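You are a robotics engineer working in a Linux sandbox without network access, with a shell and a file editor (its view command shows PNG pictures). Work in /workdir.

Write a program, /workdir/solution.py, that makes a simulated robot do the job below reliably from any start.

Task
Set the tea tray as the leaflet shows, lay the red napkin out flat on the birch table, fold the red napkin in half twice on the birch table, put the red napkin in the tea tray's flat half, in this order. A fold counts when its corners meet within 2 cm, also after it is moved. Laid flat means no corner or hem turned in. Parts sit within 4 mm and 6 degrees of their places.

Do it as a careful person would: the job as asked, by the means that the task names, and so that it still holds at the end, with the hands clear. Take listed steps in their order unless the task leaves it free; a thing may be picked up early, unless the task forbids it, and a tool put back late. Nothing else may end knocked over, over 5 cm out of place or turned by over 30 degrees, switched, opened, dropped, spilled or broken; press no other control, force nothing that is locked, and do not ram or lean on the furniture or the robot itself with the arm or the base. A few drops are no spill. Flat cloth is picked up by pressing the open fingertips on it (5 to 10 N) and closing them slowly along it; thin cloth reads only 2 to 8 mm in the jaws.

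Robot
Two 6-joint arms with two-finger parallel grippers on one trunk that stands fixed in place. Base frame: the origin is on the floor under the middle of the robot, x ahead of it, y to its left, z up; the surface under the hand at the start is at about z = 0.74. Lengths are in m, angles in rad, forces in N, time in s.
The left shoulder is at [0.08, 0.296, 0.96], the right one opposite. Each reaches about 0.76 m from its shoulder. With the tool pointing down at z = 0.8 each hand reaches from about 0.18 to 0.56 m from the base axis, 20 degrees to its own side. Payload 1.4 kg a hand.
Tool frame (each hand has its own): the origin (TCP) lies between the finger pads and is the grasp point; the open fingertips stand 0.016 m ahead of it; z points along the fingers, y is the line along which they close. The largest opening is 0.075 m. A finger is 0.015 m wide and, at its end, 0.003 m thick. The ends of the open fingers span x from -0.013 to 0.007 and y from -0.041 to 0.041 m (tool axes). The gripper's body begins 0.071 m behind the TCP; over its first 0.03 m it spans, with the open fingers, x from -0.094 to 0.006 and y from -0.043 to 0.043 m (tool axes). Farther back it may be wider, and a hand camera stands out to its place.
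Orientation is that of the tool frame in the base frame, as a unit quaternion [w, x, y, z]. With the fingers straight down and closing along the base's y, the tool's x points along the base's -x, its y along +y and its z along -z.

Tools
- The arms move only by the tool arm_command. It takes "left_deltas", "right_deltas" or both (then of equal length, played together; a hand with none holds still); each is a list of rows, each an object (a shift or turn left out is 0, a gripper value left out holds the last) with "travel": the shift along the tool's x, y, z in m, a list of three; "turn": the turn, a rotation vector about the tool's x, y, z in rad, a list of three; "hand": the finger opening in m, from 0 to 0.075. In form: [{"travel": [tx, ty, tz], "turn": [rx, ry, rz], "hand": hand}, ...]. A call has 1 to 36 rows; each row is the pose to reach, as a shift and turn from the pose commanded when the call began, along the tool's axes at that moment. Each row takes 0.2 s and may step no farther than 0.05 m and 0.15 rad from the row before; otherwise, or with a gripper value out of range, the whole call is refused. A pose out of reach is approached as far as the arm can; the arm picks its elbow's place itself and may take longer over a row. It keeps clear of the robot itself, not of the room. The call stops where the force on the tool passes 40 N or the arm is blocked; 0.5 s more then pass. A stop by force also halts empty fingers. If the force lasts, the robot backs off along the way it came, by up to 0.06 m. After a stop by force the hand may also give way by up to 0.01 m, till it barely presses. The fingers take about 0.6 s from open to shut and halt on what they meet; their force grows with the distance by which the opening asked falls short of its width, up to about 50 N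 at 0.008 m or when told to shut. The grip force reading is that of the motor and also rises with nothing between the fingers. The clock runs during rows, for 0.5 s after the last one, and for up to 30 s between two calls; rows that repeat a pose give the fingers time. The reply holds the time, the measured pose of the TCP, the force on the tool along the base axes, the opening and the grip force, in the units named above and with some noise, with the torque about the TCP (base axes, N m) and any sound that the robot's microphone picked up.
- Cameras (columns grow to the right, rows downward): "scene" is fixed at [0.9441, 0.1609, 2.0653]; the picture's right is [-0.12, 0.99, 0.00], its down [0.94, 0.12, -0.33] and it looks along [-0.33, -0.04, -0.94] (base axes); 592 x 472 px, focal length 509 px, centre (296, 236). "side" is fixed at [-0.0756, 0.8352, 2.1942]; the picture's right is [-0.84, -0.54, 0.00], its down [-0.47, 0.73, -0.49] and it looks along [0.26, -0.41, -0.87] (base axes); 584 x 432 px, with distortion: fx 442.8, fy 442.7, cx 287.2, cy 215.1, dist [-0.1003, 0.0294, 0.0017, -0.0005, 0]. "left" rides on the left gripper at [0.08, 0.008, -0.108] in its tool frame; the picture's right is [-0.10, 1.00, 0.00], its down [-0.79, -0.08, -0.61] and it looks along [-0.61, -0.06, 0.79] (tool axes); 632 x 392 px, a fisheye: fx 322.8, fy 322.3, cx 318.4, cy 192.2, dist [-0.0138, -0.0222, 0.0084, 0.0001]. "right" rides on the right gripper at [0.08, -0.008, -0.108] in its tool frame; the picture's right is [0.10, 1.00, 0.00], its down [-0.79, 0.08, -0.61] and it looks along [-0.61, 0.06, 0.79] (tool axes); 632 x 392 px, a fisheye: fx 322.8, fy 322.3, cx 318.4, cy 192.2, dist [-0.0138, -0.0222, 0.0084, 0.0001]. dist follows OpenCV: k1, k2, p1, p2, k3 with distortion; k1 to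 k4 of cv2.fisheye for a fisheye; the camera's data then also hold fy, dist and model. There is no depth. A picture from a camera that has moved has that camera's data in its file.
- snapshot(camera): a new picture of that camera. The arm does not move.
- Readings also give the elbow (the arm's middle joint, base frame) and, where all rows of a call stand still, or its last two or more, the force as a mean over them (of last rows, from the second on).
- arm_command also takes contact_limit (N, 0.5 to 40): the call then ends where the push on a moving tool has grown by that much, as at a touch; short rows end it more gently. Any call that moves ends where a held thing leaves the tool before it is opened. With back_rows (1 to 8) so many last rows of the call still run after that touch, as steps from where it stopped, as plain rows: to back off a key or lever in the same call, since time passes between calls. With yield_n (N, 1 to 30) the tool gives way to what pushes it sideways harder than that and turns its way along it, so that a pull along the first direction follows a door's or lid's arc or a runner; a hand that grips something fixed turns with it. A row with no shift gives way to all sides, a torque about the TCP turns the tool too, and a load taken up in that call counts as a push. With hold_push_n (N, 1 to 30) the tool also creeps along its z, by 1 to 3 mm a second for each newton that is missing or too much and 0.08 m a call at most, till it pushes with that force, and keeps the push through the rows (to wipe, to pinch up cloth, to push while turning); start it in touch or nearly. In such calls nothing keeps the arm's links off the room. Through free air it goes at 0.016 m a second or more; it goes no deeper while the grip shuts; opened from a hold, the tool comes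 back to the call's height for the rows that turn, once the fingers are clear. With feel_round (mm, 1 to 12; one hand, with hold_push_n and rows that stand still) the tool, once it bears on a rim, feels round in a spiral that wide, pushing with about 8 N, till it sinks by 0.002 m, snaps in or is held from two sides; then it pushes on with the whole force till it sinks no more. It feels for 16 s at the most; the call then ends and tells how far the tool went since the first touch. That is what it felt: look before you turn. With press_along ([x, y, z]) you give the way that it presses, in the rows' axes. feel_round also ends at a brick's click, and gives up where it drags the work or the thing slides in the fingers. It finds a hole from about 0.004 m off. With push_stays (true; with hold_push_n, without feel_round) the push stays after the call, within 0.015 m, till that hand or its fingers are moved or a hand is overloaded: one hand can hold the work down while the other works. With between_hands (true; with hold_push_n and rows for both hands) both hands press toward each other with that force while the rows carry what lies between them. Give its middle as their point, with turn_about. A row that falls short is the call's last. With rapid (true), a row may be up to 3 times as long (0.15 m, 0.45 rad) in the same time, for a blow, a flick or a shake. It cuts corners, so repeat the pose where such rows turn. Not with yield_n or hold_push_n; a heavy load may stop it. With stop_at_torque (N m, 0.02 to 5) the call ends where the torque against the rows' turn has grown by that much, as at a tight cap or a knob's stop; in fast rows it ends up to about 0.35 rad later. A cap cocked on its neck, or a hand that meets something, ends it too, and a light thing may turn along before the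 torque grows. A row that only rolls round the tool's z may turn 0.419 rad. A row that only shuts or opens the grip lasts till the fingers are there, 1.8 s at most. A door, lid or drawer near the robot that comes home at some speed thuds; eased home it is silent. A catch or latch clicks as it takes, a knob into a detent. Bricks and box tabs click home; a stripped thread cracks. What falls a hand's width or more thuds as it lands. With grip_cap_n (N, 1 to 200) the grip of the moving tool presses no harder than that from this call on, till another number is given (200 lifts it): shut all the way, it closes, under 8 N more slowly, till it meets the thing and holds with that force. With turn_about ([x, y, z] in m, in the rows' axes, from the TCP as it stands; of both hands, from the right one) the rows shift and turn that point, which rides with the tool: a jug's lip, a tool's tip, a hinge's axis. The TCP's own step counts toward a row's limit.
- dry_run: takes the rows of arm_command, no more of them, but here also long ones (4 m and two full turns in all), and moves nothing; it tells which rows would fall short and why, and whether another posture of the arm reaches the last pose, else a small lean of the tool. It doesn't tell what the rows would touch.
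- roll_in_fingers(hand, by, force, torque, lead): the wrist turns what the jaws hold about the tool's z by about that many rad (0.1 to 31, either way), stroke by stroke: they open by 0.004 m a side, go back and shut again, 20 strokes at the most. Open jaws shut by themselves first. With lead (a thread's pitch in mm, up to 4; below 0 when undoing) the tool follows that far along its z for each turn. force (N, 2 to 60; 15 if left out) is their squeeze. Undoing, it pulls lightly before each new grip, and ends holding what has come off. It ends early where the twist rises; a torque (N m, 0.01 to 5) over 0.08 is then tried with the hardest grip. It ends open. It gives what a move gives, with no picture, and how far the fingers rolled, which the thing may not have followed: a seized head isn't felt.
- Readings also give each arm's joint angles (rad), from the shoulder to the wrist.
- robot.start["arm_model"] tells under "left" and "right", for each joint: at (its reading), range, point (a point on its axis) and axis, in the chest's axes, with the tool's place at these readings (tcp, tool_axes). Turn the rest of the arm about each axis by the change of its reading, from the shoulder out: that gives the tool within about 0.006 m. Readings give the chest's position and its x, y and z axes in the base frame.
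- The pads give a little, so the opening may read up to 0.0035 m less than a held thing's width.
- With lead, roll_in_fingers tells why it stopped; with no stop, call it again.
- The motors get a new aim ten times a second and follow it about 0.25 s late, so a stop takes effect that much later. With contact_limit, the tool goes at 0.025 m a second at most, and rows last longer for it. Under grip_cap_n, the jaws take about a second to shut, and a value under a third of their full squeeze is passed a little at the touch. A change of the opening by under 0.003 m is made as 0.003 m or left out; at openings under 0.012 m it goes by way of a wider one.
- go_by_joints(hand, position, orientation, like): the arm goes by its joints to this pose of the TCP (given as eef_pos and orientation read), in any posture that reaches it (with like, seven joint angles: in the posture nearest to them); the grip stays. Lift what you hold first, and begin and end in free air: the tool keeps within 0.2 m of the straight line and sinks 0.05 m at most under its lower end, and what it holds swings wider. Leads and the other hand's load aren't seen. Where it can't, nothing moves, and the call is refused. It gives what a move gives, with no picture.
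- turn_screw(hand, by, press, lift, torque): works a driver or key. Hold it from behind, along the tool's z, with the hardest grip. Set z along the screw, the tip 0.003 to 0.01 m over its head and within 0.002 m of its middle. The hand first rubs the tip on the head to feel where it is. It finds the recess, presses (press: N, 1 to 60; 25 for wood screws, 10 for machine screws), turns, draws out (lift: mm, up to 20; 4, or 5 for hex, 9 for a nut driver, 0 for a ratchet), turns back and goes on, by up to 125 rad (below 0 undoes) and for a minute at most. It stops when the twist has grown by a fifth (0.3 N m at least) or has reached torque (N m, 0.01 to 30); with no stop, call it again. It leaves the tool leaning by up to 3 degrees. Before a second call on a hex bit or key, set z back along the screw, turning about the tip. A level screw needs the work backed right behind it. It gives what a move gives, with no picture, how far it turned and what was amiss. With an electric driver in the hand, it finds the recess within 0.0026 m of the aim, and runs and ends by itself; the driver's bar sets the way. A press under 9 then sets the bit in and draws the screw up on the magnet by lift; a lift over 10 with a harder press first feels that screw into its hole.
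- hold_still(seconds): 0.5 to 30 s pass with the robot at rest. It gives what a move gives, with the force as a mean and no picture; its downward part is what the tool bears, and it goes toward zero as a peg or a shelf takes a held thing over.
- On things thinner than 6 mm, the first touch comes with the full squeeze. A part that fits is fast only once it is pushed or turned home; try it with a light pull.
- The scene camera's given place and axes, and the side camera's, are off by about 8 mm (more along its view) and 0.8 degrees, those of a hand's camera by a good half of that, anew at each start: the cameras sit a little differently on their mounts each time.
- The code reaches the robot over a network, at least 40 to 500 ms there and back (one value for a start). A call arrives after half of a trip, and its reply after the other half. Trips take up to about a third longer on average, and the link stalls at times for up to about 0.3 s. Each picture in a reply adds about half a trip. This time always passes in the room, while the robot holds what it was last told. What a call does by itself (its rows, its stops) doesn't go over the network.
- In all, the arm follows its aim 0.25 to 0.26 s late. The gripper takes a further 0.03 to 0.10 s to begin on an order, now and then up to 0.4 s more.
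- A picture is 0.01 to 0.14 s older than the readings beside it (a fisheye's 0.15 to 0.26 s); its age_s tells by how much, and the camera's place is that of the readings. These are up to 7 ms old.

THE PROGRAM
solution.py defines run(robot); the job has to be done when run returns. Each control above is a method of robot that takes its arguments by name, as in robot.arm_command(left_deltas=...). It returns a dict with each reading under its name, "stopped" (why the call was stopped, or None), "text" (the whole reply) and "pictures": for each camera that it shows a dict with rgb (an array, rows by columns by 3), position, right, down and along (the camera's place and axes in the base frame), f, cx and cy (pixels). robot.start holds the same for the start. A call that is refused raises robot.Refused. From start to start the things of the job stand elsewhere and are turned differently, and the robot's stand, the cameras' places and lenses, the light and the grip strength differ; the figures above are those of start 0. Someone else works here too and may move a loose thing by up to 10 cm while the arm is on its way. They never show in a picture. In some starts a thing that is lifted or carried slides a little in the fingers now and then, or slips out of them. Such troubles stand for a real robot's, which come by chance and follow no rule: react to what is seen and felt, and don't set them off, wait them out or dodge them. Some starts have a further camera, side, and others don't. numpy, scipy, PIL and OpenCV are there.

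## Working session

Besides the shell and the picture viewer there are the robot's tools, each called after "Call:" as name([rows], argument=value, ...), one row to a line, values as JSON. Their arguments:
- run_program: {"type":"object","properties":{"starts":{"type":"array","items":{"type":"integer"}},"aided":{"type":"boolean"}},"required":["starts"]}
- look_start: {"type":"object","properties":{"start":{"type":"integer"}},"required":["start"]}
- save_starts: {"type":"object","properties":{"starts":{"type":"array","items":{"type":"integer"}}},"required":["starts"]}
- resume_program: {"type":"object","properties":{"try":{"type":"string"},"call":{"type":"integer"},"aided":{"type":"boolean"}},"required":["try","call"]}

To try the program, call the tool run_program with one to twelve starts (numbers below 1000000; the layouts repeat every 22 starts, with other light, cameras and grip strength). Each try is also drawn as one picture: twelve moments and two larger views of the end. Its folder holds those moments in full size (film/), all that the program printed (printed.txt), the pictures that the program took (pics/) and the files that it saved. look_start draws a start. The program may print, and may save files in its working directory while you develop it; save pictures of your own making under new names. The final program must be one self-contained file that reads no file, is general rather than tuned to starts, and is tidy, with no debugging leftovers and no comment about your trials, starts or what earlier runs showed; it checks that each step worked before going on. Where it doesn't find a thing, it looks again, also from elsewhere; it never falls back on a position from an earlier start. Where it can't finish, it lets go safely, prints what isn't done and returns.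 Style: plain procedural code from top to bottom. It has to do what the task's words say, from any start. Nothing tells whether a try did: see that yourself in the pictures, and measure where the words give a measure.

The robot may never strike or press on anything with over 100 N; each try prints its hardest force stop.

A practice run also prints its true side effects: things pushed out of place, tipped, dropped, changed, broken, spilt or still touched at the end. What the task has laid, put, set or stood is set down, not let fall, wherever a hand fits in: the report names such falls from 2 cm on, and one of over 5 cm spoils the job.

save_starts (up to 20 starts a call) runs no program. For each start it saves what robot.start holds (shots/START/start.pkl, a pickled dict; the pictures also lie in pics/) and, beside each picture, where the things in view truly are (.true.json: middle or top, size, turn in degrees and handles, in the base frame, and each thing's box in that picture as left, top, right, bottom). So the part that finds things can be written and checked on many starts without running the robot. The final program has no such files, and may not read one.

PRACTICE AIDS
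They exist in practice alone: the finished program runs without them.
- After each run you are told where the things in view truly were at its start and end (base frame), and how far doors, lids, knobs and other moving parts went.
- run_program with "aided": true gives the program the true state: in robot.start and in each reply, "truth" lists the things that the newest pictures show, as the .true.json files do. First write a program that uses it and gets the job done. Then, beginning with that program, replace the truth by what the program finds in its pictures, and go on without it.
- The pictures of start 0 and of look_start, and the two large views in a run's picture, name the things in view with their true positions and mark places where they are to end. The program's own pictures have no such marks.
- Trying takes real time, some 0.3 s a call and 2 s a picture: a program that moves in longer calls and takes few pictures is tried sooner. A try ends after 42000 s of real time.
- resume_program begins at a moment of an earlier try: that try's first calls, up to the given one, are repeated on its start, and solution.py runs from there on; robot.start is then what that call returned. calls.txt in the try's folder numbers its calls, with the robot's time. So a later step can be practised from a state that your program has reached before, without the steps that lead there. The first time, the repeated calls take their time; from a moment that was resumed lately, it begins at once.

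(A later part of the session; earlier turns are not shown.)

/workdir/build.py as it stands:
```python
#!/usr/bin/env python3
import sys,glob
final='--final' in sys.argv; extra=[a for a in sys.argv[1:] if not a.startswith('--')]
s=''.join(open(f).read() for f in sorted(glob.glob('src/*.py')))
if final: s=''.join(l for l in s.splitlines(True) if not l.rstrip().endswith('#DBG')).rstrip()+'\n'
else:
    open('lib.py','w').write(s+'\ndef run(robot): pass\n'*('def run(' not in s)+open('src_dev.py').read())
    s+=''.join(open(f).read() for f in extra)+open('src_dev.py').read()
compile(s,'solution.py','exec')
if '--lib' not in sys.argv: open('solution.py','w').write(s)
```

```bash
cd /workdir && cp -r src src_bak20 && ./build.py && wc -l src/*.py solution.py && df -h /workdir | tail -1 && ls runs | tail -15
```

```text
   282 src/a_base.py
   272 src/b_vision.py
   250 src/c_room.py
   751 src/d_parts.py
   155 src/e_cloth.py
   394 src/f_hands.py
   260 src/g_lay.py
   294 src/h_fold.py
   129 src/z_run.py
  2842 solution.py
  5629 total
/dev/vda        252G  9.6G   72G  12% /
124_start372
124_start373
124_start374
124_start375
124_start376
125_start377
125_start378
125_start379
125_start380
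125_start381
125_start382
125_start383
125_start384
125_start385
125_start386
```

```bash
cd /workdir && for k in 385 381 380 382 383; do echo "=== $k"; awk '/^DROP/{p=1;n=0} p&&/DROP|found|plan|aside|gripped|SET|seated|ends|!!/{n++; if(n<11) print} /SET/{p=0}' runs/125_start$k/dbg.txt | cut -c1-220; done
```

```text
=== 385
DROP sugar pot 5 55 137
  found tea cup [0.409 0.526 0.784] [ 0.01 -0.01  1.  ] 0.65 ([0.397, 0.529, 0.784], 0)
  found cup lid [0.435 0.318 0.763] [0. 0. 1.] 0.83 ([0.425, 0.322, 0.763], 0)
  found sugar pot lid [0.367 0.059 0.753] [-0.25 -0.01  0.97] 0.72 ([0.361, 0.062, 0.753], 17)
  found tea infuser [0.396 0.411 0.776] [ 0. -0.  1.] 0.77 ([0.385, 0.414, 0.775], 0)
  found sugar pot [0.459 0.183 0.771] [0.   0.01 1.  ] 0.9 ([0.451, 0.188, 0.77], 0)
  plan sugar pot [1.   0.97] [ 40. -16.]
  plan sugar pot [1.   0.97] [ 40. -16.]
  gripped 0.0409 ([0.451, 0.187, 0.77], 0)
  !! 225 316.1 stopped in row 5 (left hand): th (contact)
DROP tea infuser 11 25 489
  found cup lid [0.435 0.317 0.763] [0. 0. 1.] 0.8 ([0.425, 0.322, 0.763], 0)
  found tea infuser [0.613 0.609 0.767] [-0.3   0.94  0.17] 0.71 ([0.599, 0.617, 0.766], 80)
  plan tea infuser [ 0.33 -9.6 ] [125.  78.]
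  plan tea infuser [ 0.25 -9.6 ] [125.  77.]
  gripped 0.0571 ([0.602, 0.617, 0.765], 80)
  aside 0.94 [-0.017 -0.991  0.13   0.414  0.254  0.772]
  plan tea infuser [1. 1.] [ 45. -91.]
  plan tea infuser [1. 1.] [ 45. -90.]
  gripped 0.0566 ([0.418, 0.234, 0.773], 80)
=== 381
DROP sugar pot 16 44 138
  !! 139 250.8 ["left hand out of reach, approached as far as the arm can: row 1 (row 1: the arm can't take that pose from this posture; short by 0.0 m and 0.052 rad)"]
  found tea cup [0.472 0.471 0.781] [-0. -0.  1.] 0.52 ([0.48, 0.469, 0.776], 0)
  found cup lid [0.537 0.295 0.759] [-0. -0.  1.] 0.58 ([0.539, 0.288, 0.763], 0)
  found sugar pot lid [ 0.445 -0.007  0.757] [0. 0. 1.] 0.43 ([0.449, -0.015, 0.749], 0)
  found tea infuser [0.41  0.366 0.774] [-0.29 -0.02  0.96] 0.36 ([0.413, 0.366, 0.767], 0)
  ends [np.float64(16.65144675324055), 0]
  found sugar pot [0.728 0.139 0.766] [-0.99  0.16  0.04] 0.58 ([0.729, 0.131, 0.766], 90)
  plan sugar pot [ 0.15 -1.  ] [-35. 361.]
  plan sugar pot [ 0.27 -1.  ] [-35. 362.]
=== 380
DROP mint tea tin 10 36 57
  ends [np.float32(0.34889087), np.float32(0.31624654)]
  found mint tea tin [0.628 0.305 0.768] [ 0.29 -0.96  0.02] 0.85 ([0.629, 0.305, 0.769], 89)
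  found tea cup [0.416 0.571 0.784] [ 0.   -0.01  1.  ] 0.65 ([0.418, 0.569, 0.784], 0)
  found cup lid [0.359 0.288 0.76 ] [-0.23  0.02  0.97] 0.77 ([0.362, 0.288, 0.76], 16)
  found sugar pot lid [0.364 0.083 0.753] [-0.26 -0.19  0.94] 0.7 ([0.367, 0.085, 0.754], 22)
  found tea infuser [0.381 0.463 0.775] [-0.01 -0.01  1.  ] 0.73 ([0.383, 0.462, 0.775], 0)
  found sugar pot [0.412 0.203 0.77 ] [-0. -0.  1.] 0.76 ([0.415, 0.204, 0.77], 0)
  plan mint tea tin [  0.98 -13.65] [125. -63.]
  plan mint tea tin [  0.97 -13.01] [120. -63.]
DROP tea cup 11 30 473
  ends [np.float64(-8.25420025525764), 0]
  found tea cup [0.549 0.443 0.779] [ 0.89 -0.4  -0.23] 0.69 ([0.549, 0.444, 0.779], 101)
  found cup lid [0.359 0.288 0.76 ] [-0.22  0.02  0.98] 0.77 ([0.362, 0.288, 0.76], 16)
  found tea infuser [0.381 0.463 0.775] [-0.01 -0.01  1.  ] 0.71 ([0.383, 0.462, 0.775], 0)
  plan tea cup [  1.   -12.71] [125. -24.]
  plan tea cup [  1.   -11.96] [120. -26.]
  gripped 0.0551 ([0.549, 0.444, 0.779], 101)
  aside 1.05 [0.003 1.    0.    0.423 0.314 0.776]
  plan tea cup [ 1.  -3.6] [80. 90.]
=== 382
DROP mint tea tin 8 37 57
  ends [np.float32(0.19912198), np.float32(0.30795273)]
  found mint tea tin [0.611 0.176 0.768] [-0.08 -1.    0.02] 0.88 ([0.606, 0.184, 0.769], 89)
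  found tea cup [0.349 0.503 0.781] [0.01 0.26 0.96] 0.77 ([0.343, 0.505, 0.781], 16)
  found cup lid [0.369 0.265 0.763] [-0. -0.  1.] 0.77 ([0.365, 0.27, 0.763], 0)
  found sugar pot lid [0.366 0.021 0.757] [ 0. -0.  1.] 0.8 ([0.365, 0.027, 0.757], 0)
  found tea infuser [0.4   0.362 0.775] [-0. -0.  1.] 0.8 ([0.395, 0.366, 0.775], 0)
  found sugar pot [0.31  0.117 0.767] [-0.25  0.01  0.97] 0.9 ([0.308, 0.122, 0.766], 15)
  plan mint tea tin [  0.4  -13.01] [120. -84.]
  plan mint tea tin [  0.47 -13.01] [120. -84.]
DROP tea cup 15 44 389
  ends [np.float64(-0.36284524606204144), 0]
  found cup lid [0.368 0.265 0.762] [ 0. -0.  1.] 0.77 ([0.365, 0.27, 0.763], 0)
  found tea infuser [0.4   0.362 0.775] [-0.01 -0.01  1.  ] 0.81 ([0.395, 0.366, 0.775], 0)
  ends [np.float64(-2.156799561728882), np.float64(-3.9883712804273124)]
  found cup lid [0.369 0.265 0.762] [ 0. -0.  1.] 0.78 ([0.365, 0.27, 0.763], 0)
  found tea infuser [0.4   0.362 0.775] [-0.   -0.01  1.  ] 0.79 ([0.395, 0.366, 0.775], 0)
  ends [np.float64(-0.8738213573526563), 0]
  found cup lid [0.369 0.265 0.762] [ 0. -0.  1.] 0.8 ([0.365, 0.27, 0.763], 0)
  found tea infuser [0.4   0.362 0.775] [-0.01 -0.01  1.  ] 0.81 ([0.395, 0.366, 0.775], 0)
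=== 383
DROP sugar pot 11 32 123
  found tea cup [0.285 0.563 0.784] [ 0.01 -0.    1.  ] 0.5 ([0.284, 0.558, 0.784], 0)
  found cup lid [0.27  0.386 0.76 ] [-0.31 -0.    0.95] 0.81 ([0.266, 0.382, 0.761], 20)
  found sugar pot lid [0.323 0.13  0.756] [ 0. -0.  1.] 0.79 ([0.315, 0.127, 0.757], 0)
  found tea infuser [0.318 0.465 0.775] [-0. -0.  1.] 0.71 ([0.315, 0.46, 0.775], 0)
  found sugar pot [0.458 0.331 0.767] [-0. -0.  1.] 0.74 ([0.452, 0.325, 0.767], 0)
  plan sugar pot [1.   0.97] [15.  4.]
  plan sugar pot [1.   0.97] [15.  4.]
  gripped 0.0412 ([0.452, 0.325, 0.767], 0)
    seated? [-1.  -0.4 -0.4] 0.4 0.92 ([0.554, 0.436, 0.767], 0)
DROP tea infuser 12 44 356
  found cup lid [0.27  0.388 0.76 ] [-0.31  0.    0.95] 0.79 ([0.266, 0.382, 0.761], 20)
  found cup lid [0.27  0.388 0.76 ] [-0.31  0.    0.95] 0.85 ([0.266, 0.382, 0.761], 20)
  found cup lid [0.27  0.387 0.76 ] [-0.31  0.    0.95] 0.76 ([0.266, 0.382, 0.761], 20)
the tea infuser was not found
```

```bash
cd /workdir && sed -n 270,751p src/d_parts.py
```

```text
def fit_room(w, view, start, marks):
    """Fit to a picture a hand camera's own motion (6), the tray's (3) and that of the part set last (2).

    `marks` are further outlines that lie on the table.
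    """
    hand, tray = view["name"], on_table(w["places"]["tray"])
    tip = inverse(w["mounts"][hand] @ small_motion(w["errors"][hand][15:]))

    def model_for(names):
        def model(x):
            camera, places = view["pose"] @ small_motion(x[:6]), dict(w["places"], tray=w["places"]["tray"] + x[6:9])
            frames = dict(w["parts"])
            frames.update({name: shifted(frames[name], np.r_[x[9:], 0]) for name in w["set"][-1:]})
            frames.update({name: on_table(places["tray"]) @ inverse(tray) @ frames[name] for name in w["set"]})
            outlines = [part_outline(name, frames[name], camera[:3, 3]) for name in w["set"]] if "tray" in names else marks
            if hand in w["held"]:
                frames[w["held"][hand][0]] = camera @ tip @ w["held"][hand][1]
            drums = [(frame, radius + 0.002 * (name not in w["set"]), foot, top)
                     for name, frame in frames.items() for radius, foot, top in PARTS[name]["drums"]]
            drums += [drum for name, drum in zip(RECESSES, insert_drums(places["tray"])) if name in w["set"]]
            return camera, np.vstack([room_outline(places, camera, names)] + outlines), drums
        return view, range(11), model

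    sigma = np.r_[[0.003] * 3, [0.008] * 3, 0.001, 0.001, 0.005, 0.0005, 0.0005]
    x, _, found = fit(np.r_[start[:3, 3], rotvec(start[:3, :3]), np.zeros(5)], sigma,
                      [model_for(["tray"]), model_for(["table", "board"])], (12, 9, 7, 5, 3, 2, 2), np.zeros(11))
    return x, found


def look(w, hand, *marks):
    """A picture of a hand's camera; the furniture in it corrects the hand's pose and the tray's place."""
    remember(w)  #DBG
    view = take(w, hand)
    starts = [np.eye(4), inverse(view["pose"]) @ w["local"][hand] @ view["pose"]]
    x, found = max((fit_room(w, view, start, list(marks)) for start in starts), key=lambda result: agreement(result[1])[1])
    if found[0][0].sum() > 80 and agreement(found[:1])[0] < 0.4:
        moved = dict(w, places=dict(w["places"]), parts=dict(w["parts"]))
        move_tray(moved, search_tray(view, w["places"]["tray"])[0])
        other = fit_room(moved, view, starts[0], list(marks))
        print("  tray moved?", moved["places"]["tray"], w["places"]["tray"], agreement(other[1][:1]))  #DBG
        if agreement(other[1][:1])[0] > 0.5 and agreement(other[1][:1])[1] > 60:
            move_tray(w, moved["places"]["tray"])
            x, found = other
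    print("  look", len(w["robot"].log) - 1, np.round([agreement([one]) for one in found], 2).ravel(), np.round(x * 1000, 1))  #DBG
    if agreement(found)[0] > 0.35:
        w["local"][hand] = view["pose"] @ small_motion(x[:6]) @ inverse(view["pose"])
        move_tray(w, w["places"]["tray"] + x[6:9])
        w["parts"].update({name: shifted(w["parts"][name], np.r_[x[9:], 0]) for name in w["set"][-1:]})
    return dict(view, pose=w["local"][hand] @ view["pose"])


def search_tray(view, around):
    """Look for a tray that has been moved; also tells how well the place found fits."""
    place = search_furniture(view, "tray", around, ((0.11, 0.005), (0.11, 0.005), (20 * DEG, 2 * DEG)), 4.0)
    place = search_furniture(view, "tray", place, ((0.006, 0.0015), (0.006, 0.0015), (2 * DEG, 0.5 * DEG)), 1.5)
    return fit_furniture(view, "tray", place)


def near_poses(frame, shifts):
    frames = np.tile(frame, (len(shifts), 1, 1))
    frames[:, :3, 3] += shifts
    return frames


def see_loose(w, view, name, within):
    """Find a loose part again near its last place. True if it is there."""
    shifts = grid((within, 0.0012), (within, 0.0012), (0, 1))
    frames = unblocked(w, name, resting_poses(w, name, w["parts"][name][:2, 3] + shifts[:, :2]))
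    frames = np.vstack([frames[:0] if is_lying(w["parts"][name]) else frames, near_poses(w["parts"][name], shifts)])
    frame, share = best_pose(w, name, [view], frames, expected=w["parts"][name])
    if share > 0.35:
        w["parts"][name] = frame
        print("    loose", np.round(apply(frame, UP * height(name) / 2), 4), round(np.arccos(frame[2, 2]) / DEG, 1), round(share, 2), truth(w, name))  #DBG
    return share > 0.35


def slid_poses(name, held):
    """All poses in the tool frame that a part can slide to from `held` without leaving the fingers."""
    levels = np.arange(PARTS[name]["grip"][1], height(name) + 0.001, 0.0015)
    shifts = grid((0.0105, 0.0015), (0.001, 0.001), (0, 1)) + (0, 0, TIP)
    return np.vstack([near_poses(pose(turn=rot(turn) @ held[:3, :3]) @ pose(-level * UP), shifts)
                      for turn in grid((6 * DEG, 3 * DEG), (24 * DEG, 3 * DEG), (0, 1)) for level in levels])


def see_held(w, view):
    """Find how the part in a hand sits between its fingers; the farther a pose is from the last, the better it has to fit."""
    hand = view["name"]
    name, held = w["held"][hand]
    tip = hand_pose(w, hand)
    if PARTS[name]["grip"][0] == widest(name)[0]:
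        view = dict(view, free=free_area(w, view, fingers=False))
    short = height(name) - PARTS[name]["grip"][1] < 0.02
    shifts = grid((0.009, 0.0012), (0.001, 0.001), (0.009, 0.0012))
    frames = np.vstack([near_poses(pose(UP * 0.01, rot(turn)) @ pose(UP * -0.01) @ held, shifts)
                        for turn in grid((6 * DEG * short, 6 * DEG), (21 * DEG, 1.5 * DEG), (0, 1))])
    fits = [fit_part(w, name, [view], tip @ held, (0.0005, 0.0005, 0.0005, 0.2 * DEG, 0.4 * DEG)),
            fit_part(w, name, [view], tip @ held, (0.0015, 0.001, 0.0015, 2 * DEG, 2 * DEG)),
            best_pose(w, name, [view], tip @ frames, (0.002, 0.0007, 0.002, (2 if short else 0.5) * DEG, 3 * DEG), tip @ held)]
    if max(share for _, share in fits) < 0.55:
        fits.append(best_pose(w, name, [view], tip @ slid_poses(name, held), (0.002, 0.001, 0.002, 2 * DEG, 3 * DEG)))
    shares = np.array([share for _, share in fits])
    w["parts"][name] = fits[np.argmax(np.r_[max(shares[0], 0.25), shares[1] - 0.1, shares[2:] - 0.24])][0]
    w["held"][hand] = name, inverse(tip) @ w["parts"][name]
    w["fits"] = fits  #DBG
    print("    held", np.round(w["held"][hand][1][:3, 3] * 1000, 1), np.round(w["held"][hand][1][:2, 2] / DEG, 1), np.round(shares, 2))  #DBG


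def goal_of(w, name):
    """Where a part belongs, and how deep it goes in."""
    if name in RECESSES:
        return on_table(w["places"]["tray"]) @ pose(RECESSES[name][:2] + (TRAY_FLOOR,)), TRAY_INSERT - TRAY_FLOOR
    below, sinks = PARTS[name]["on"], PARTS[name]["sinks"]
    return pose(apply(w["parts"][below], UP * (height(below) - sinks))), sinks


def see_seated(w, view, name):
    """Find a part that was let go at its place. True if it sits there; if it is perched, its pose is noted."""
    goal, _ = goal_of(w, name)
    middle, tilts = pose(UP * height(name) / 2), grid((20 * DEG, 4 * DEG), (20 * DEG, 4 * DEG))
    shifts = grid((0.006, 0.0015), (0.006, 0.0015), (0.006, 0.002)) + 0.004 * UP
    frames = np.vstack([near_poses(nudged(goal @ middle, np.r_[0, 0, 0, tilt]) @ inverse(middle), shifts)
                        for tilt in tilts[np.linalg.norm(tilts, axis=1) < 21 * DEG]])
    frame, share = best_pose(w, name, [view], frames, expected=goal)
    if share < 0.3:
        del w["parts"][name]
        return False
    off = (frame @ middle - goal @ middle)[:3, 3]
    print("    seated?", np.round(off * 1000, 1), round(np.arccos(frame[2, 2]) / DEG, 1), round(share, 2), truth(w, name))  #DBG
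    seated = np.linalg.norm(off[:2]) < 0.004 and off[2] < 0.0035 and frame[2, 2] > np.cos(6.5 * DEG)
    w["parts"][name] = goal if seated else frame
    return seated


# ---------------------------------------------------------------- planning grasps

PLATE = (0.178, 0.8, 0.895)                # the robot's own plate: front, underside, top
TRAVEL_Z = 0.89
SLIP = 0.012                               # room under a carried part, should it slide in the fingers


def hand_points(width):
    """Points on the fingers, the gripper's body, its camera and the wrist, in the tool frame."""
    camera = box_corners((0.074, 0.102), (-0.023, 0.023), (-0.104, -0.132))
    stalk = box_corners((0.0, 0.08), (-0.012, 0.012), (-0.11, -0.13))
    wrist = box_corners((-0.08, -0.005), (-0.035, 0.035), (-0.1, -0.2))
    shares = np.linspace(0, 0.5, 3)[:, None, None, None]
    points = np.vstack([(solid[:, None] * shares + solid[None] * (1 - shares)).reshape(-1, 3)
                        for solid in hand_solids(width) + [camera, stalk, wrist]])
    return np.unique(points.round(4), axis=0)


HAND_POINTS = np.vstack([box_corners((0.102,), (-0.023, 0.023), (-0.104, -0.132)), (0.05, 0, -0.12),
                         box_corners((-0.094, 0.008), (-0.05, 0.05), (-0.062, -0.1)),
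                         box_corners((0,), (-0.035, 0.035), (0, -0.03))])


def clearance(w, points, but=()):
    """How far a set of points, or each of many sets, keeps from the table and from what stands on it."""
    tray, board = (apply(inverse(on_table(w["places"][name])), points) for name in ("tray", "board"))
    outside = np.max(np.abs(tray[..., :2]) - TRAY, -1)
    gaps = [tray[..., 2] - TRAY_FLOOR * (outside < 0),
            np.maximum(np.max(np.abs(board[..., :2]) - BOARD, -1), board[..., 2] - BOARD_TOP),
            np.maximum(np.abs(outside + 0.003) - 0.003, tray[..., 2] - TRAY_RIM),
            np.maximum(np.maximum(outside, INSERT_EDGE - tray[..., 1]), tray[..., 2] - TRAY_INSERT)]
    for name, frame in w["parts"].items():
        if name not in but:
            x, y, z = np.moveaxis(apply(inverse(frame), points), -1, 0)
            gaps.append(np.maximum(np.hypot(x, y) - widest(name)[0], np.maximum(z - height(name), -z)))
    return np.min(gaps, (0, -1))


def plate_clearance(points):
    x, _, z = np.moveaxis(points, -1, 0)
    return np.max([x - PLATE[0], PLATE[1] - z, z - PLATE[2]], 0).min(-1) - 0.005


def facing(frame, azimuth):
    """A round part's pose, turned about its own axis so that, stood up, its x axis would point toward `azimuth`."""
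    tilt = np.arccos(np.clip(frame[2, 2], -1, 1)) * unit(np.cross(UP, frame[:3, 2]))
    return pose(frame[:3, 3], rot(tilt) @ rot(azimuth * UP))


def grip_of(name, lean):
    """The tool's pose in a part's frame when it holds the part at this lean."""
    axes = tool(0, lean)
    on_axis = np.array([0.0005 + 0.003 * np.clip(lean / (35 * DEG), -1, 1), 0, TIP - 0.007 * np.sin(lean) ** 2])
    lowest = max((x - on_axis[0]) * np.sin(lean) for x in (-0.006, 0.007)) + (TIP - on_axis[2]) * np.cos(lean)
    level = PARTS[name]["grip"][1] + lowest + 0.011 * max(0, abs(lean) - 70 * DEG)
    return pose(UP * level - axes @ on_axis, axes)


def wide_for(name):
    return min(OPEN, 2 * PARTS[name]["grip"][0] + 0.02)


def rise_for(name):
    """How far the hand goes up from a part for its fingers to be well clear of it."""
    return height(name) - PARTS[name]["grip"][1] + 0.02


def raised(target, by):
    """A tool pose lifted along the faces of its fingers."""
    return shifted(target, by * unit(UP - target[2, 1] * target[:3, 1]))


def best_azimuth(w, hand, name, frame, grip, rise, but):
    """The side from which to hold a part at `frame`, and a mark for it: below 0 it can't be done."""
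    plains, turns = [bearing(frame[:3, 3] - w["arms"][hand]["base"])], range(-135, 136, 15)
    if is_lying(frame):
        plains, turns = bearing(frame[:3, 2]) + np.array([0, np.pi]), range(-40, 41, 10)
    points, best = hand_points(wide_for(name)), (-np.inf, 0.0)
    for turn, plain in product(np.array(sorted(turns, key=abs)) * DEG, plains):
        targets = [raised(facing(frame, plain + turn) @ grip, up) for up in (0, rise)]
        room = min(joint_room(w, hand, target) for target in targets)
        swept = np.vstack([apply(target, points) for target in targets])
        gap = min(clearance(w, swept, but), plate_clearance(swept))
        mark = min(1.0, room / 0.15, (gap - 0.002) / 0.009) - 0.12 * abs(turn)
        best = max(best, (mark, plain + turn))
        if best[0] >= 1 - 0.12 * abs(turn):
            break
    return best


def stack_of(name):
    """A part and those that it comes to lie on."""
    return [name] + (stack_of(PARTS[name]["on"]) if "on" in PARTS[name] else [])


def can_stand(grip, leeway=DEG):
    """Whether a part that is held so can be stood on its foot."""
    return -45 * DEG - leeway < np.arctan2(grip[0, 2], -grip[2, 2]) < 60 * DEG + leeway


def plan_move(w, hand, name):
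    """The lean and azimuth with which a part is best taken: so that it can be set in its place, if that can be."""
    plans, (goal, depth) = [], goal_of(w, name)
    for lean in np.array(range(-135, 136, 5) if is_lying(w["parts"][name]) else range(-40, 56, 5)) * DEG:
        grip = grip_of(name, lean)
        taking, azimuth = best_azimuth(w, hand, name, w["parts"][name], grip, rise_for(name), [name])
        setting = best_azimuth(w, hand, name, goal, grip, depth + 0.02, stack_of(name))[0] if lean >= 0 else -1
        mark = taking + 0.5 * min(setting, 0.7) * (setting > 0.15) + 0.1 * setting * (setting > 0.7)
        plans.append((mark + 0.4 * can_stand(grip) * (taking > 0.15) - 0.2 * abs(lean - 15 * DEG), lean, azimuth, taking, setting))
    print("  plan", name, np.round(max(plans)[3:], 2), np.round(np.array(max(plans)[1:3]) / DEG))  #DBG
    return max(plans)[1:3]


def by_joints(w, hand, ends, shares):
    """Poses on the way between two others, when all joints turn evenly."""
    arm = w["arms"][hand]
    first, last = (np.clip(solve_joints(arm, as_read(w, hand, end)), *(arm["range"] + (0.08, -0.08)).T) for end in ends)
    return [best_correction(w, hand, q) @ forward(arm, q)[0] for q in first + np.outer(shares, last - first)]


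def low_route(w, hand, target):
    """Poses that carry the held part to the tool pose `target`: round or over the others, and no higher than needed."""
    name, held = w["held"][hand]
    body = np.vstack([radius * spokes(12) + UP * z for radius, foot, top in PARTS[name]["drums"] for z in (foot - SLIP, top)])
    points, here, routes = np.vstack([hand_points(opening(w, hand)), apply(held, body)]), aim(w, hand), []
    shares = np.linspace(0, 1, 21)
    for *detour, early in grid((0.08, 0.08), (0.08, 0.08), (0, 1), (1, 1)):
        turning = shares + early * shares * (1 - shares)
        turns = [between(here, target, share) for share in turning]
        if apart(here, target)[1] > 60 * DEG:
            turns[1:-1] = by_joints(w, hand, (here, target), turning[1:-1])
        route = [pose(between(here, target, share)[:3, 3] + np.sin(share * np.pi) * np.array(detour), turn[:3, :3])
                 for share, turn in zip(shares, turns)]
        levels = np.full(len(route), min(here[2, 3], target[2, 3]))
        for index, step in enumerate(route):
            while clearance(w, apply(step, points) + UP * (levels[index] - step[2, 3]), [name]) < 0.012:
                levels[index] += 0.006
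        levels = np.max([np.pad(levels, 1)[first:first + len(route)] for first in range(3)], 0)
        levels = np.maximum(levels, np.linspace(here[2, 3], target[2, 3], len(route)))
        route = [shifted(step, UP * (level - step[2, 3])) for step, level in zip(route, levels)]
        room = min(min(joint_room(w, hand, step), 10 * plate_clearance(apply(step, points))) for step in route[2:-2:2])
        cost = np.mean(levels) + 0.08 * np.linalg.norm(detour) + 0.002 * abs(early) + 2 * max(0, 0.05 - room)
        routes.append((cost, route + [target]))
    return min(routes, key=lambda entry: entry[0])[1]


# ---------------------------------------------------------------- setting the tray

def high_route(w, hand, target, level=TRAVEL_Z):
    """Poses that lead up over all that stands on the table, across by the joints, and down to a pose."""
    corners = [shifted(end, UP * max(0, level - end[2, 3])) for end in (aim(w, hand), target)]
    for index, corner in enumerate(corners):
        drawn_back = [corner @ pose((0, 0, -back)) for back in np.arange(0, 0.1, 0.01)]
        corners[index] = max(drawn_back, key=lambda end: min(0.05, joint_room(w, hand, end)))
    across = [[shifted(step, share * UP * max(0, level - 0.02 - step[2, 3])) for share in (1, 0.7, 0.4, 0)]
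              for step in by_joints(w, hand, corners, np.linspace(0, 1, 7))]
    return [max(steps, key=lambda step: min(0.02, joint_room(w, hand, step))) for steps in across] + [target]


def travel(w, hand, target, **options):
    """Go to a pose by the high route, and come to rest. True if the hand has got there."""
    done = any(move(w, hand, *high_route(w, hand, target), **options) for _ in range(3))
    come_to_rest(w)
    return done


def holds(w, hand):
    return abs(opening(w, hand) + 0.001 - 2 * PARTS[w["held"][hand][0]]["grip"][0]) < 0.005


def let_go(w, hand):
    """Open the fingers and draw the hand up from the part that it held."""
    name, _ = w["held"].pop(hand)
    set_grip(w, hand, wide_for(name))
    move(w, hand, shifted(aim(w, hand), UP * rise_for(name)), speed=0.08)
    come_to_rest(w)


def pick(w, hand, name):
    """Take a loose part and lift it a little. True if it is in the hand."""
    def above(gap):
        return raised(facing(w["parts"][name], azimuth) @ grip_of(name, lean), gap)

    lean, azimuth = plan_move(w, hand, name)
    if not (travel(w, hand, above(rise_for(name) + 0.015), grip=OPEN) and see_loose(w, look(w, hand), name, 0.02)):
        return False
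    lean, azimuth = plan_move(w, hand, name)
    if apart(aim(w, hand), above(0))[1] > 30 * DEG:
        travel(w, hand, above(rise_for(name) + 0.015))
    come_down(w, hand, above(rise_for(name) - 0.004), grip=wide_for(name))
    for gap in (0.009, 0):
        if not (see_loose(w, look(w, hand), name, 0.01) and sink_to(w, hand, above(gap), contact_limit=15)):
            move(w, hand, above(rise_for(name)), speed=0.08)
            return False
    set_grip(w, hand, 0, grip_cap_n=30)
    w["held"][hand] = name, inverse(grip_of(name, lean))
    print("  gripped", opening(w, hand), truth(w, name))  #DBG
    if holds(w, hand):
        move(w, hand, shifted(hand_pose(w, hand), 0.02 * UP), speed=0.06)
        come_to_rest(w)
    if not holds(w, hand):
        let_go(w, hand)
        return False
    see_held(w, look(w, hand))
    return True


def bring(w, hand, frame):
    """Carry the held part to a pose, with a look every few centimetres at how it sits. True if it is still held."""
    name, route = w["held"][hand][0], None
    for _ in range(20):
        before = w["held"][hand][1]
        route = route or low_route(w, hand, frame @ inverse(before))
        count = 1 + max(index for index, step in enumerate(route)
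                        if index == 0 or np.linalg.norm((step - route[0])[:2, 3]) < 0.04)
        done = move(w, hand, *route[:count], speed=0.12)
        come_to_rest(w)
        if count == len(route) or not holds(w, hand):
            break
        see_held(w, look(w, hand))
        route = route[count:] if done and apart(before, w["held"][hand][1])[0] < 0.004 else None
    return holds(w, hand)


def free_stand(w, hand, tried):
    """The best pose on the drying board for the held part, away from the `tried` ones. If the grip doesn't let the
    part stand, it is to lie along the board, where it can be taken by a grip that does."""
    (name, held), board = w["held"][hand], on_table(w["places"]["board"])
    spots = apply(board, grid((0.01, 0.01), (BOARD[1] - 0.03, 0.01), (0, 1)) + UP * BOARD_TOP)
    disc = np.vstack([share * (widest(name)[0] + 0.015) * spokes(16) for share in (0.3, 0.65, 1)]) + 0.015 * UP
    gaps, choices = clearance(w, spots[:, None] + disc, [name]), []
    for frame in tried:
        gaps -= 0.1 * (np.linalg.norm(spots - frame[:3, 3], axis=1) < 0.045)
    for spot, gap in zip(spots, gaps):
        frames, cost = [pose(spot, board[:3, :3])], np.linalg.norm(spot - w["parts"][name][:3, 3])
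        if is_lying(w["parts"][name]) and not can_stand(inverse(held), 5 * DEG):
            frames, cost = lying_poses(name, np.array(frames), (90, 270)), 5 * np.linalg.norm((spot - w["arms"][hand]["base"])[1])
        for frame in frames if gap >= min(0, gaps.max()) else []:
            mark, azimuth = best_azimuth(w, hand, name, frame, inverse(held), rise_for(name), [name])
            choices.append((mark + 20 * gap - cost, facing(frame, azimuth)))
    print("  aside", np.round(max(c[0] for c in choices), 2), np.round(max(choices, key=lambda c: c[0])[1][:3, 2:], 3).T.ravel())  #DBG
    return max(choices, key=lambda choice: choice[0])[1]


def put_aside(w, hand):
    """Put the held part on a free spot of the drying board, from where it can be taken anew."""
    def holding_at(level):
        return shifted(tried[-1], level * UP) @ inverse(w["held"][hand][1])

    name, tried = w["held"][hand][0], []
    while holds(w, hand):
        tried.append(free_stand(w, hand, tried))
        if not bring(w, hand, shifted(tried[-1], 0.02 * UP)):
            break
        see_held(w, look(w, hand))
        sink_to(w, hand, holding_at(0.009), contact_limit=10)
        move(w, hand, holding_at(-0.002), speed=0.02, contact_limit=6)
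        if hand_pose(w, hand)[2, 3] < holding_at(0.011)[2, 3] or len(tried) == 3:
            let_go(w, hand)
            w["parts"][name] = tried[-1]
            return
        move(w, hand, shifted(aim(w, hand), 0.02 * UP), speed=0.06)
    let_go(w, hand)
    del w["parts"][name]


def seat(w, hand, azimuth):
    """Line the held part up over its place and lower it in. True if it has gone as far down as the fingers let it."""
    name = w["held"][hand][0]

    def offset():
        see_held(w, look(w, hand))
        print("  over", np.round((w["parts"][name][:3, 3] - goal_of(w, name)[0][:3, 3]) * 1000, 1), round(np.arccos(w["parts"][name][2, 2]) / DEG, 1), truth(w, name))  #DBG
        return w["parts"][name][:3, 3] - goal_of(w, name)[0][:3, 3]

    off = offset()
    for gap, leeway in ((0.012, 0), (0.005, 0.001), (0.005, 0.001), (0.005, 0.0014), (0.005, 0.002)):
        goal, depth = goal_of(w, name)
        if np.linalg.norm(off[:2]) > 0.015 and off[2] < depth + 0.015:
            return False
        target = shifted(facing(goal, azimuth), UP * (depth + gap)) @ inverse(w["held"][hand][1])
        come_down(w, hand, target)
        if not holds(w, hand) or hand_pose(w, hand)[2, 3] > target[2, 3] + 0.007:
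            return False
        off = offset()
        if np.linalg.norm(off[:2]) < leeway:
            break
    for level in (depth - 0.006, -0.002)[int(depth < 0.015):]:
        move(w, hand, shifted(aim(w, hand), UP * (level - off[2])), speed=0.02, contact_limit=10)
        come_to_rest(w)
        off = offset()
        if not holds(w, hand) or off[2] > max(level, 0, depth - PARTS[name]["grip"][1]) + 0.0035:
            return False
    return True


def place(w, hand):
    """Set the held part in its place, or back on the board if it can't be done with this grip. True if it is set."""
    for _ in range(3):
        name, held = w["held"][hand]
        goal, depth = goal_of(w, name)
        mark, azimuth = best_azimuth(w, hand, name, goal, inverse(held), depth + 0.02, stack_of(name))
        if (mark < 0.05 or abs(held[1, 2]) > np.sin(5 * DEG) or held[0, 2] > np.sin(12 * DEG)
                or not bring(w, hand, shifted(facing(goal, azimuth), UP * (depth + 0.026)))):
            break
        if seat(w, hand, azimuth):
            let_go(w, hand)
            return see_seated(w, look(w, hand), name)
        if not holds(w, hand):
            break
        rise = max(0.035, goal[2, 3] + depth + 0.03 - w["parts"][name][2, 3])
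        move(w, hand, shifted(aim(w, hand), UP * rise), speed=0.06)
    put_aside(w, hand)
    return False


def survey(w, lost, widely):
    """Look over the board and the tray, or more `widely`, and find the loose parts anew."""
    park(w, ["left"])
    views, targets = [take(w, w["fixed"][0])], calibration_poses(w)["left"]
    x, y, _ = w["places"]["tray"]
    farther = [reachable_look(w, "left", (x - 0.1, y + aside, 0.96), 2 * aside, 25 * DEG) for aside in (0.35, 0, -0.3)]
    for target in targets[:3] + targets[4:6] + farther * widely:
        travel(w, "left", target)
        views.append(look(w, "left"))
    find_parts(w, views, lost)


def set_tray(w, views):
    """Set the parts in the leaflet's order."""
    find_parts(w, views)
    for name in PARTS:
        for _ in range(8):
            print("==", name, w["reading"]["t"])  #DBG
            for widely in (False, True, True):
                if name not in w["parts"]:
                    survey(w, name, widely)
            if name not in w["parts"]:
                raise RuntimeError("the " + name + " was not found")
            if not pick(w, "left", name):
                del w["parts"][name]
            elif place(w, "left"):
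                w["set"].append(name)
                print("  SET", truth(w, name))  #DBG
                break
        else:
            raise RuntimeError("the " + name + " could not be set in its place")
```

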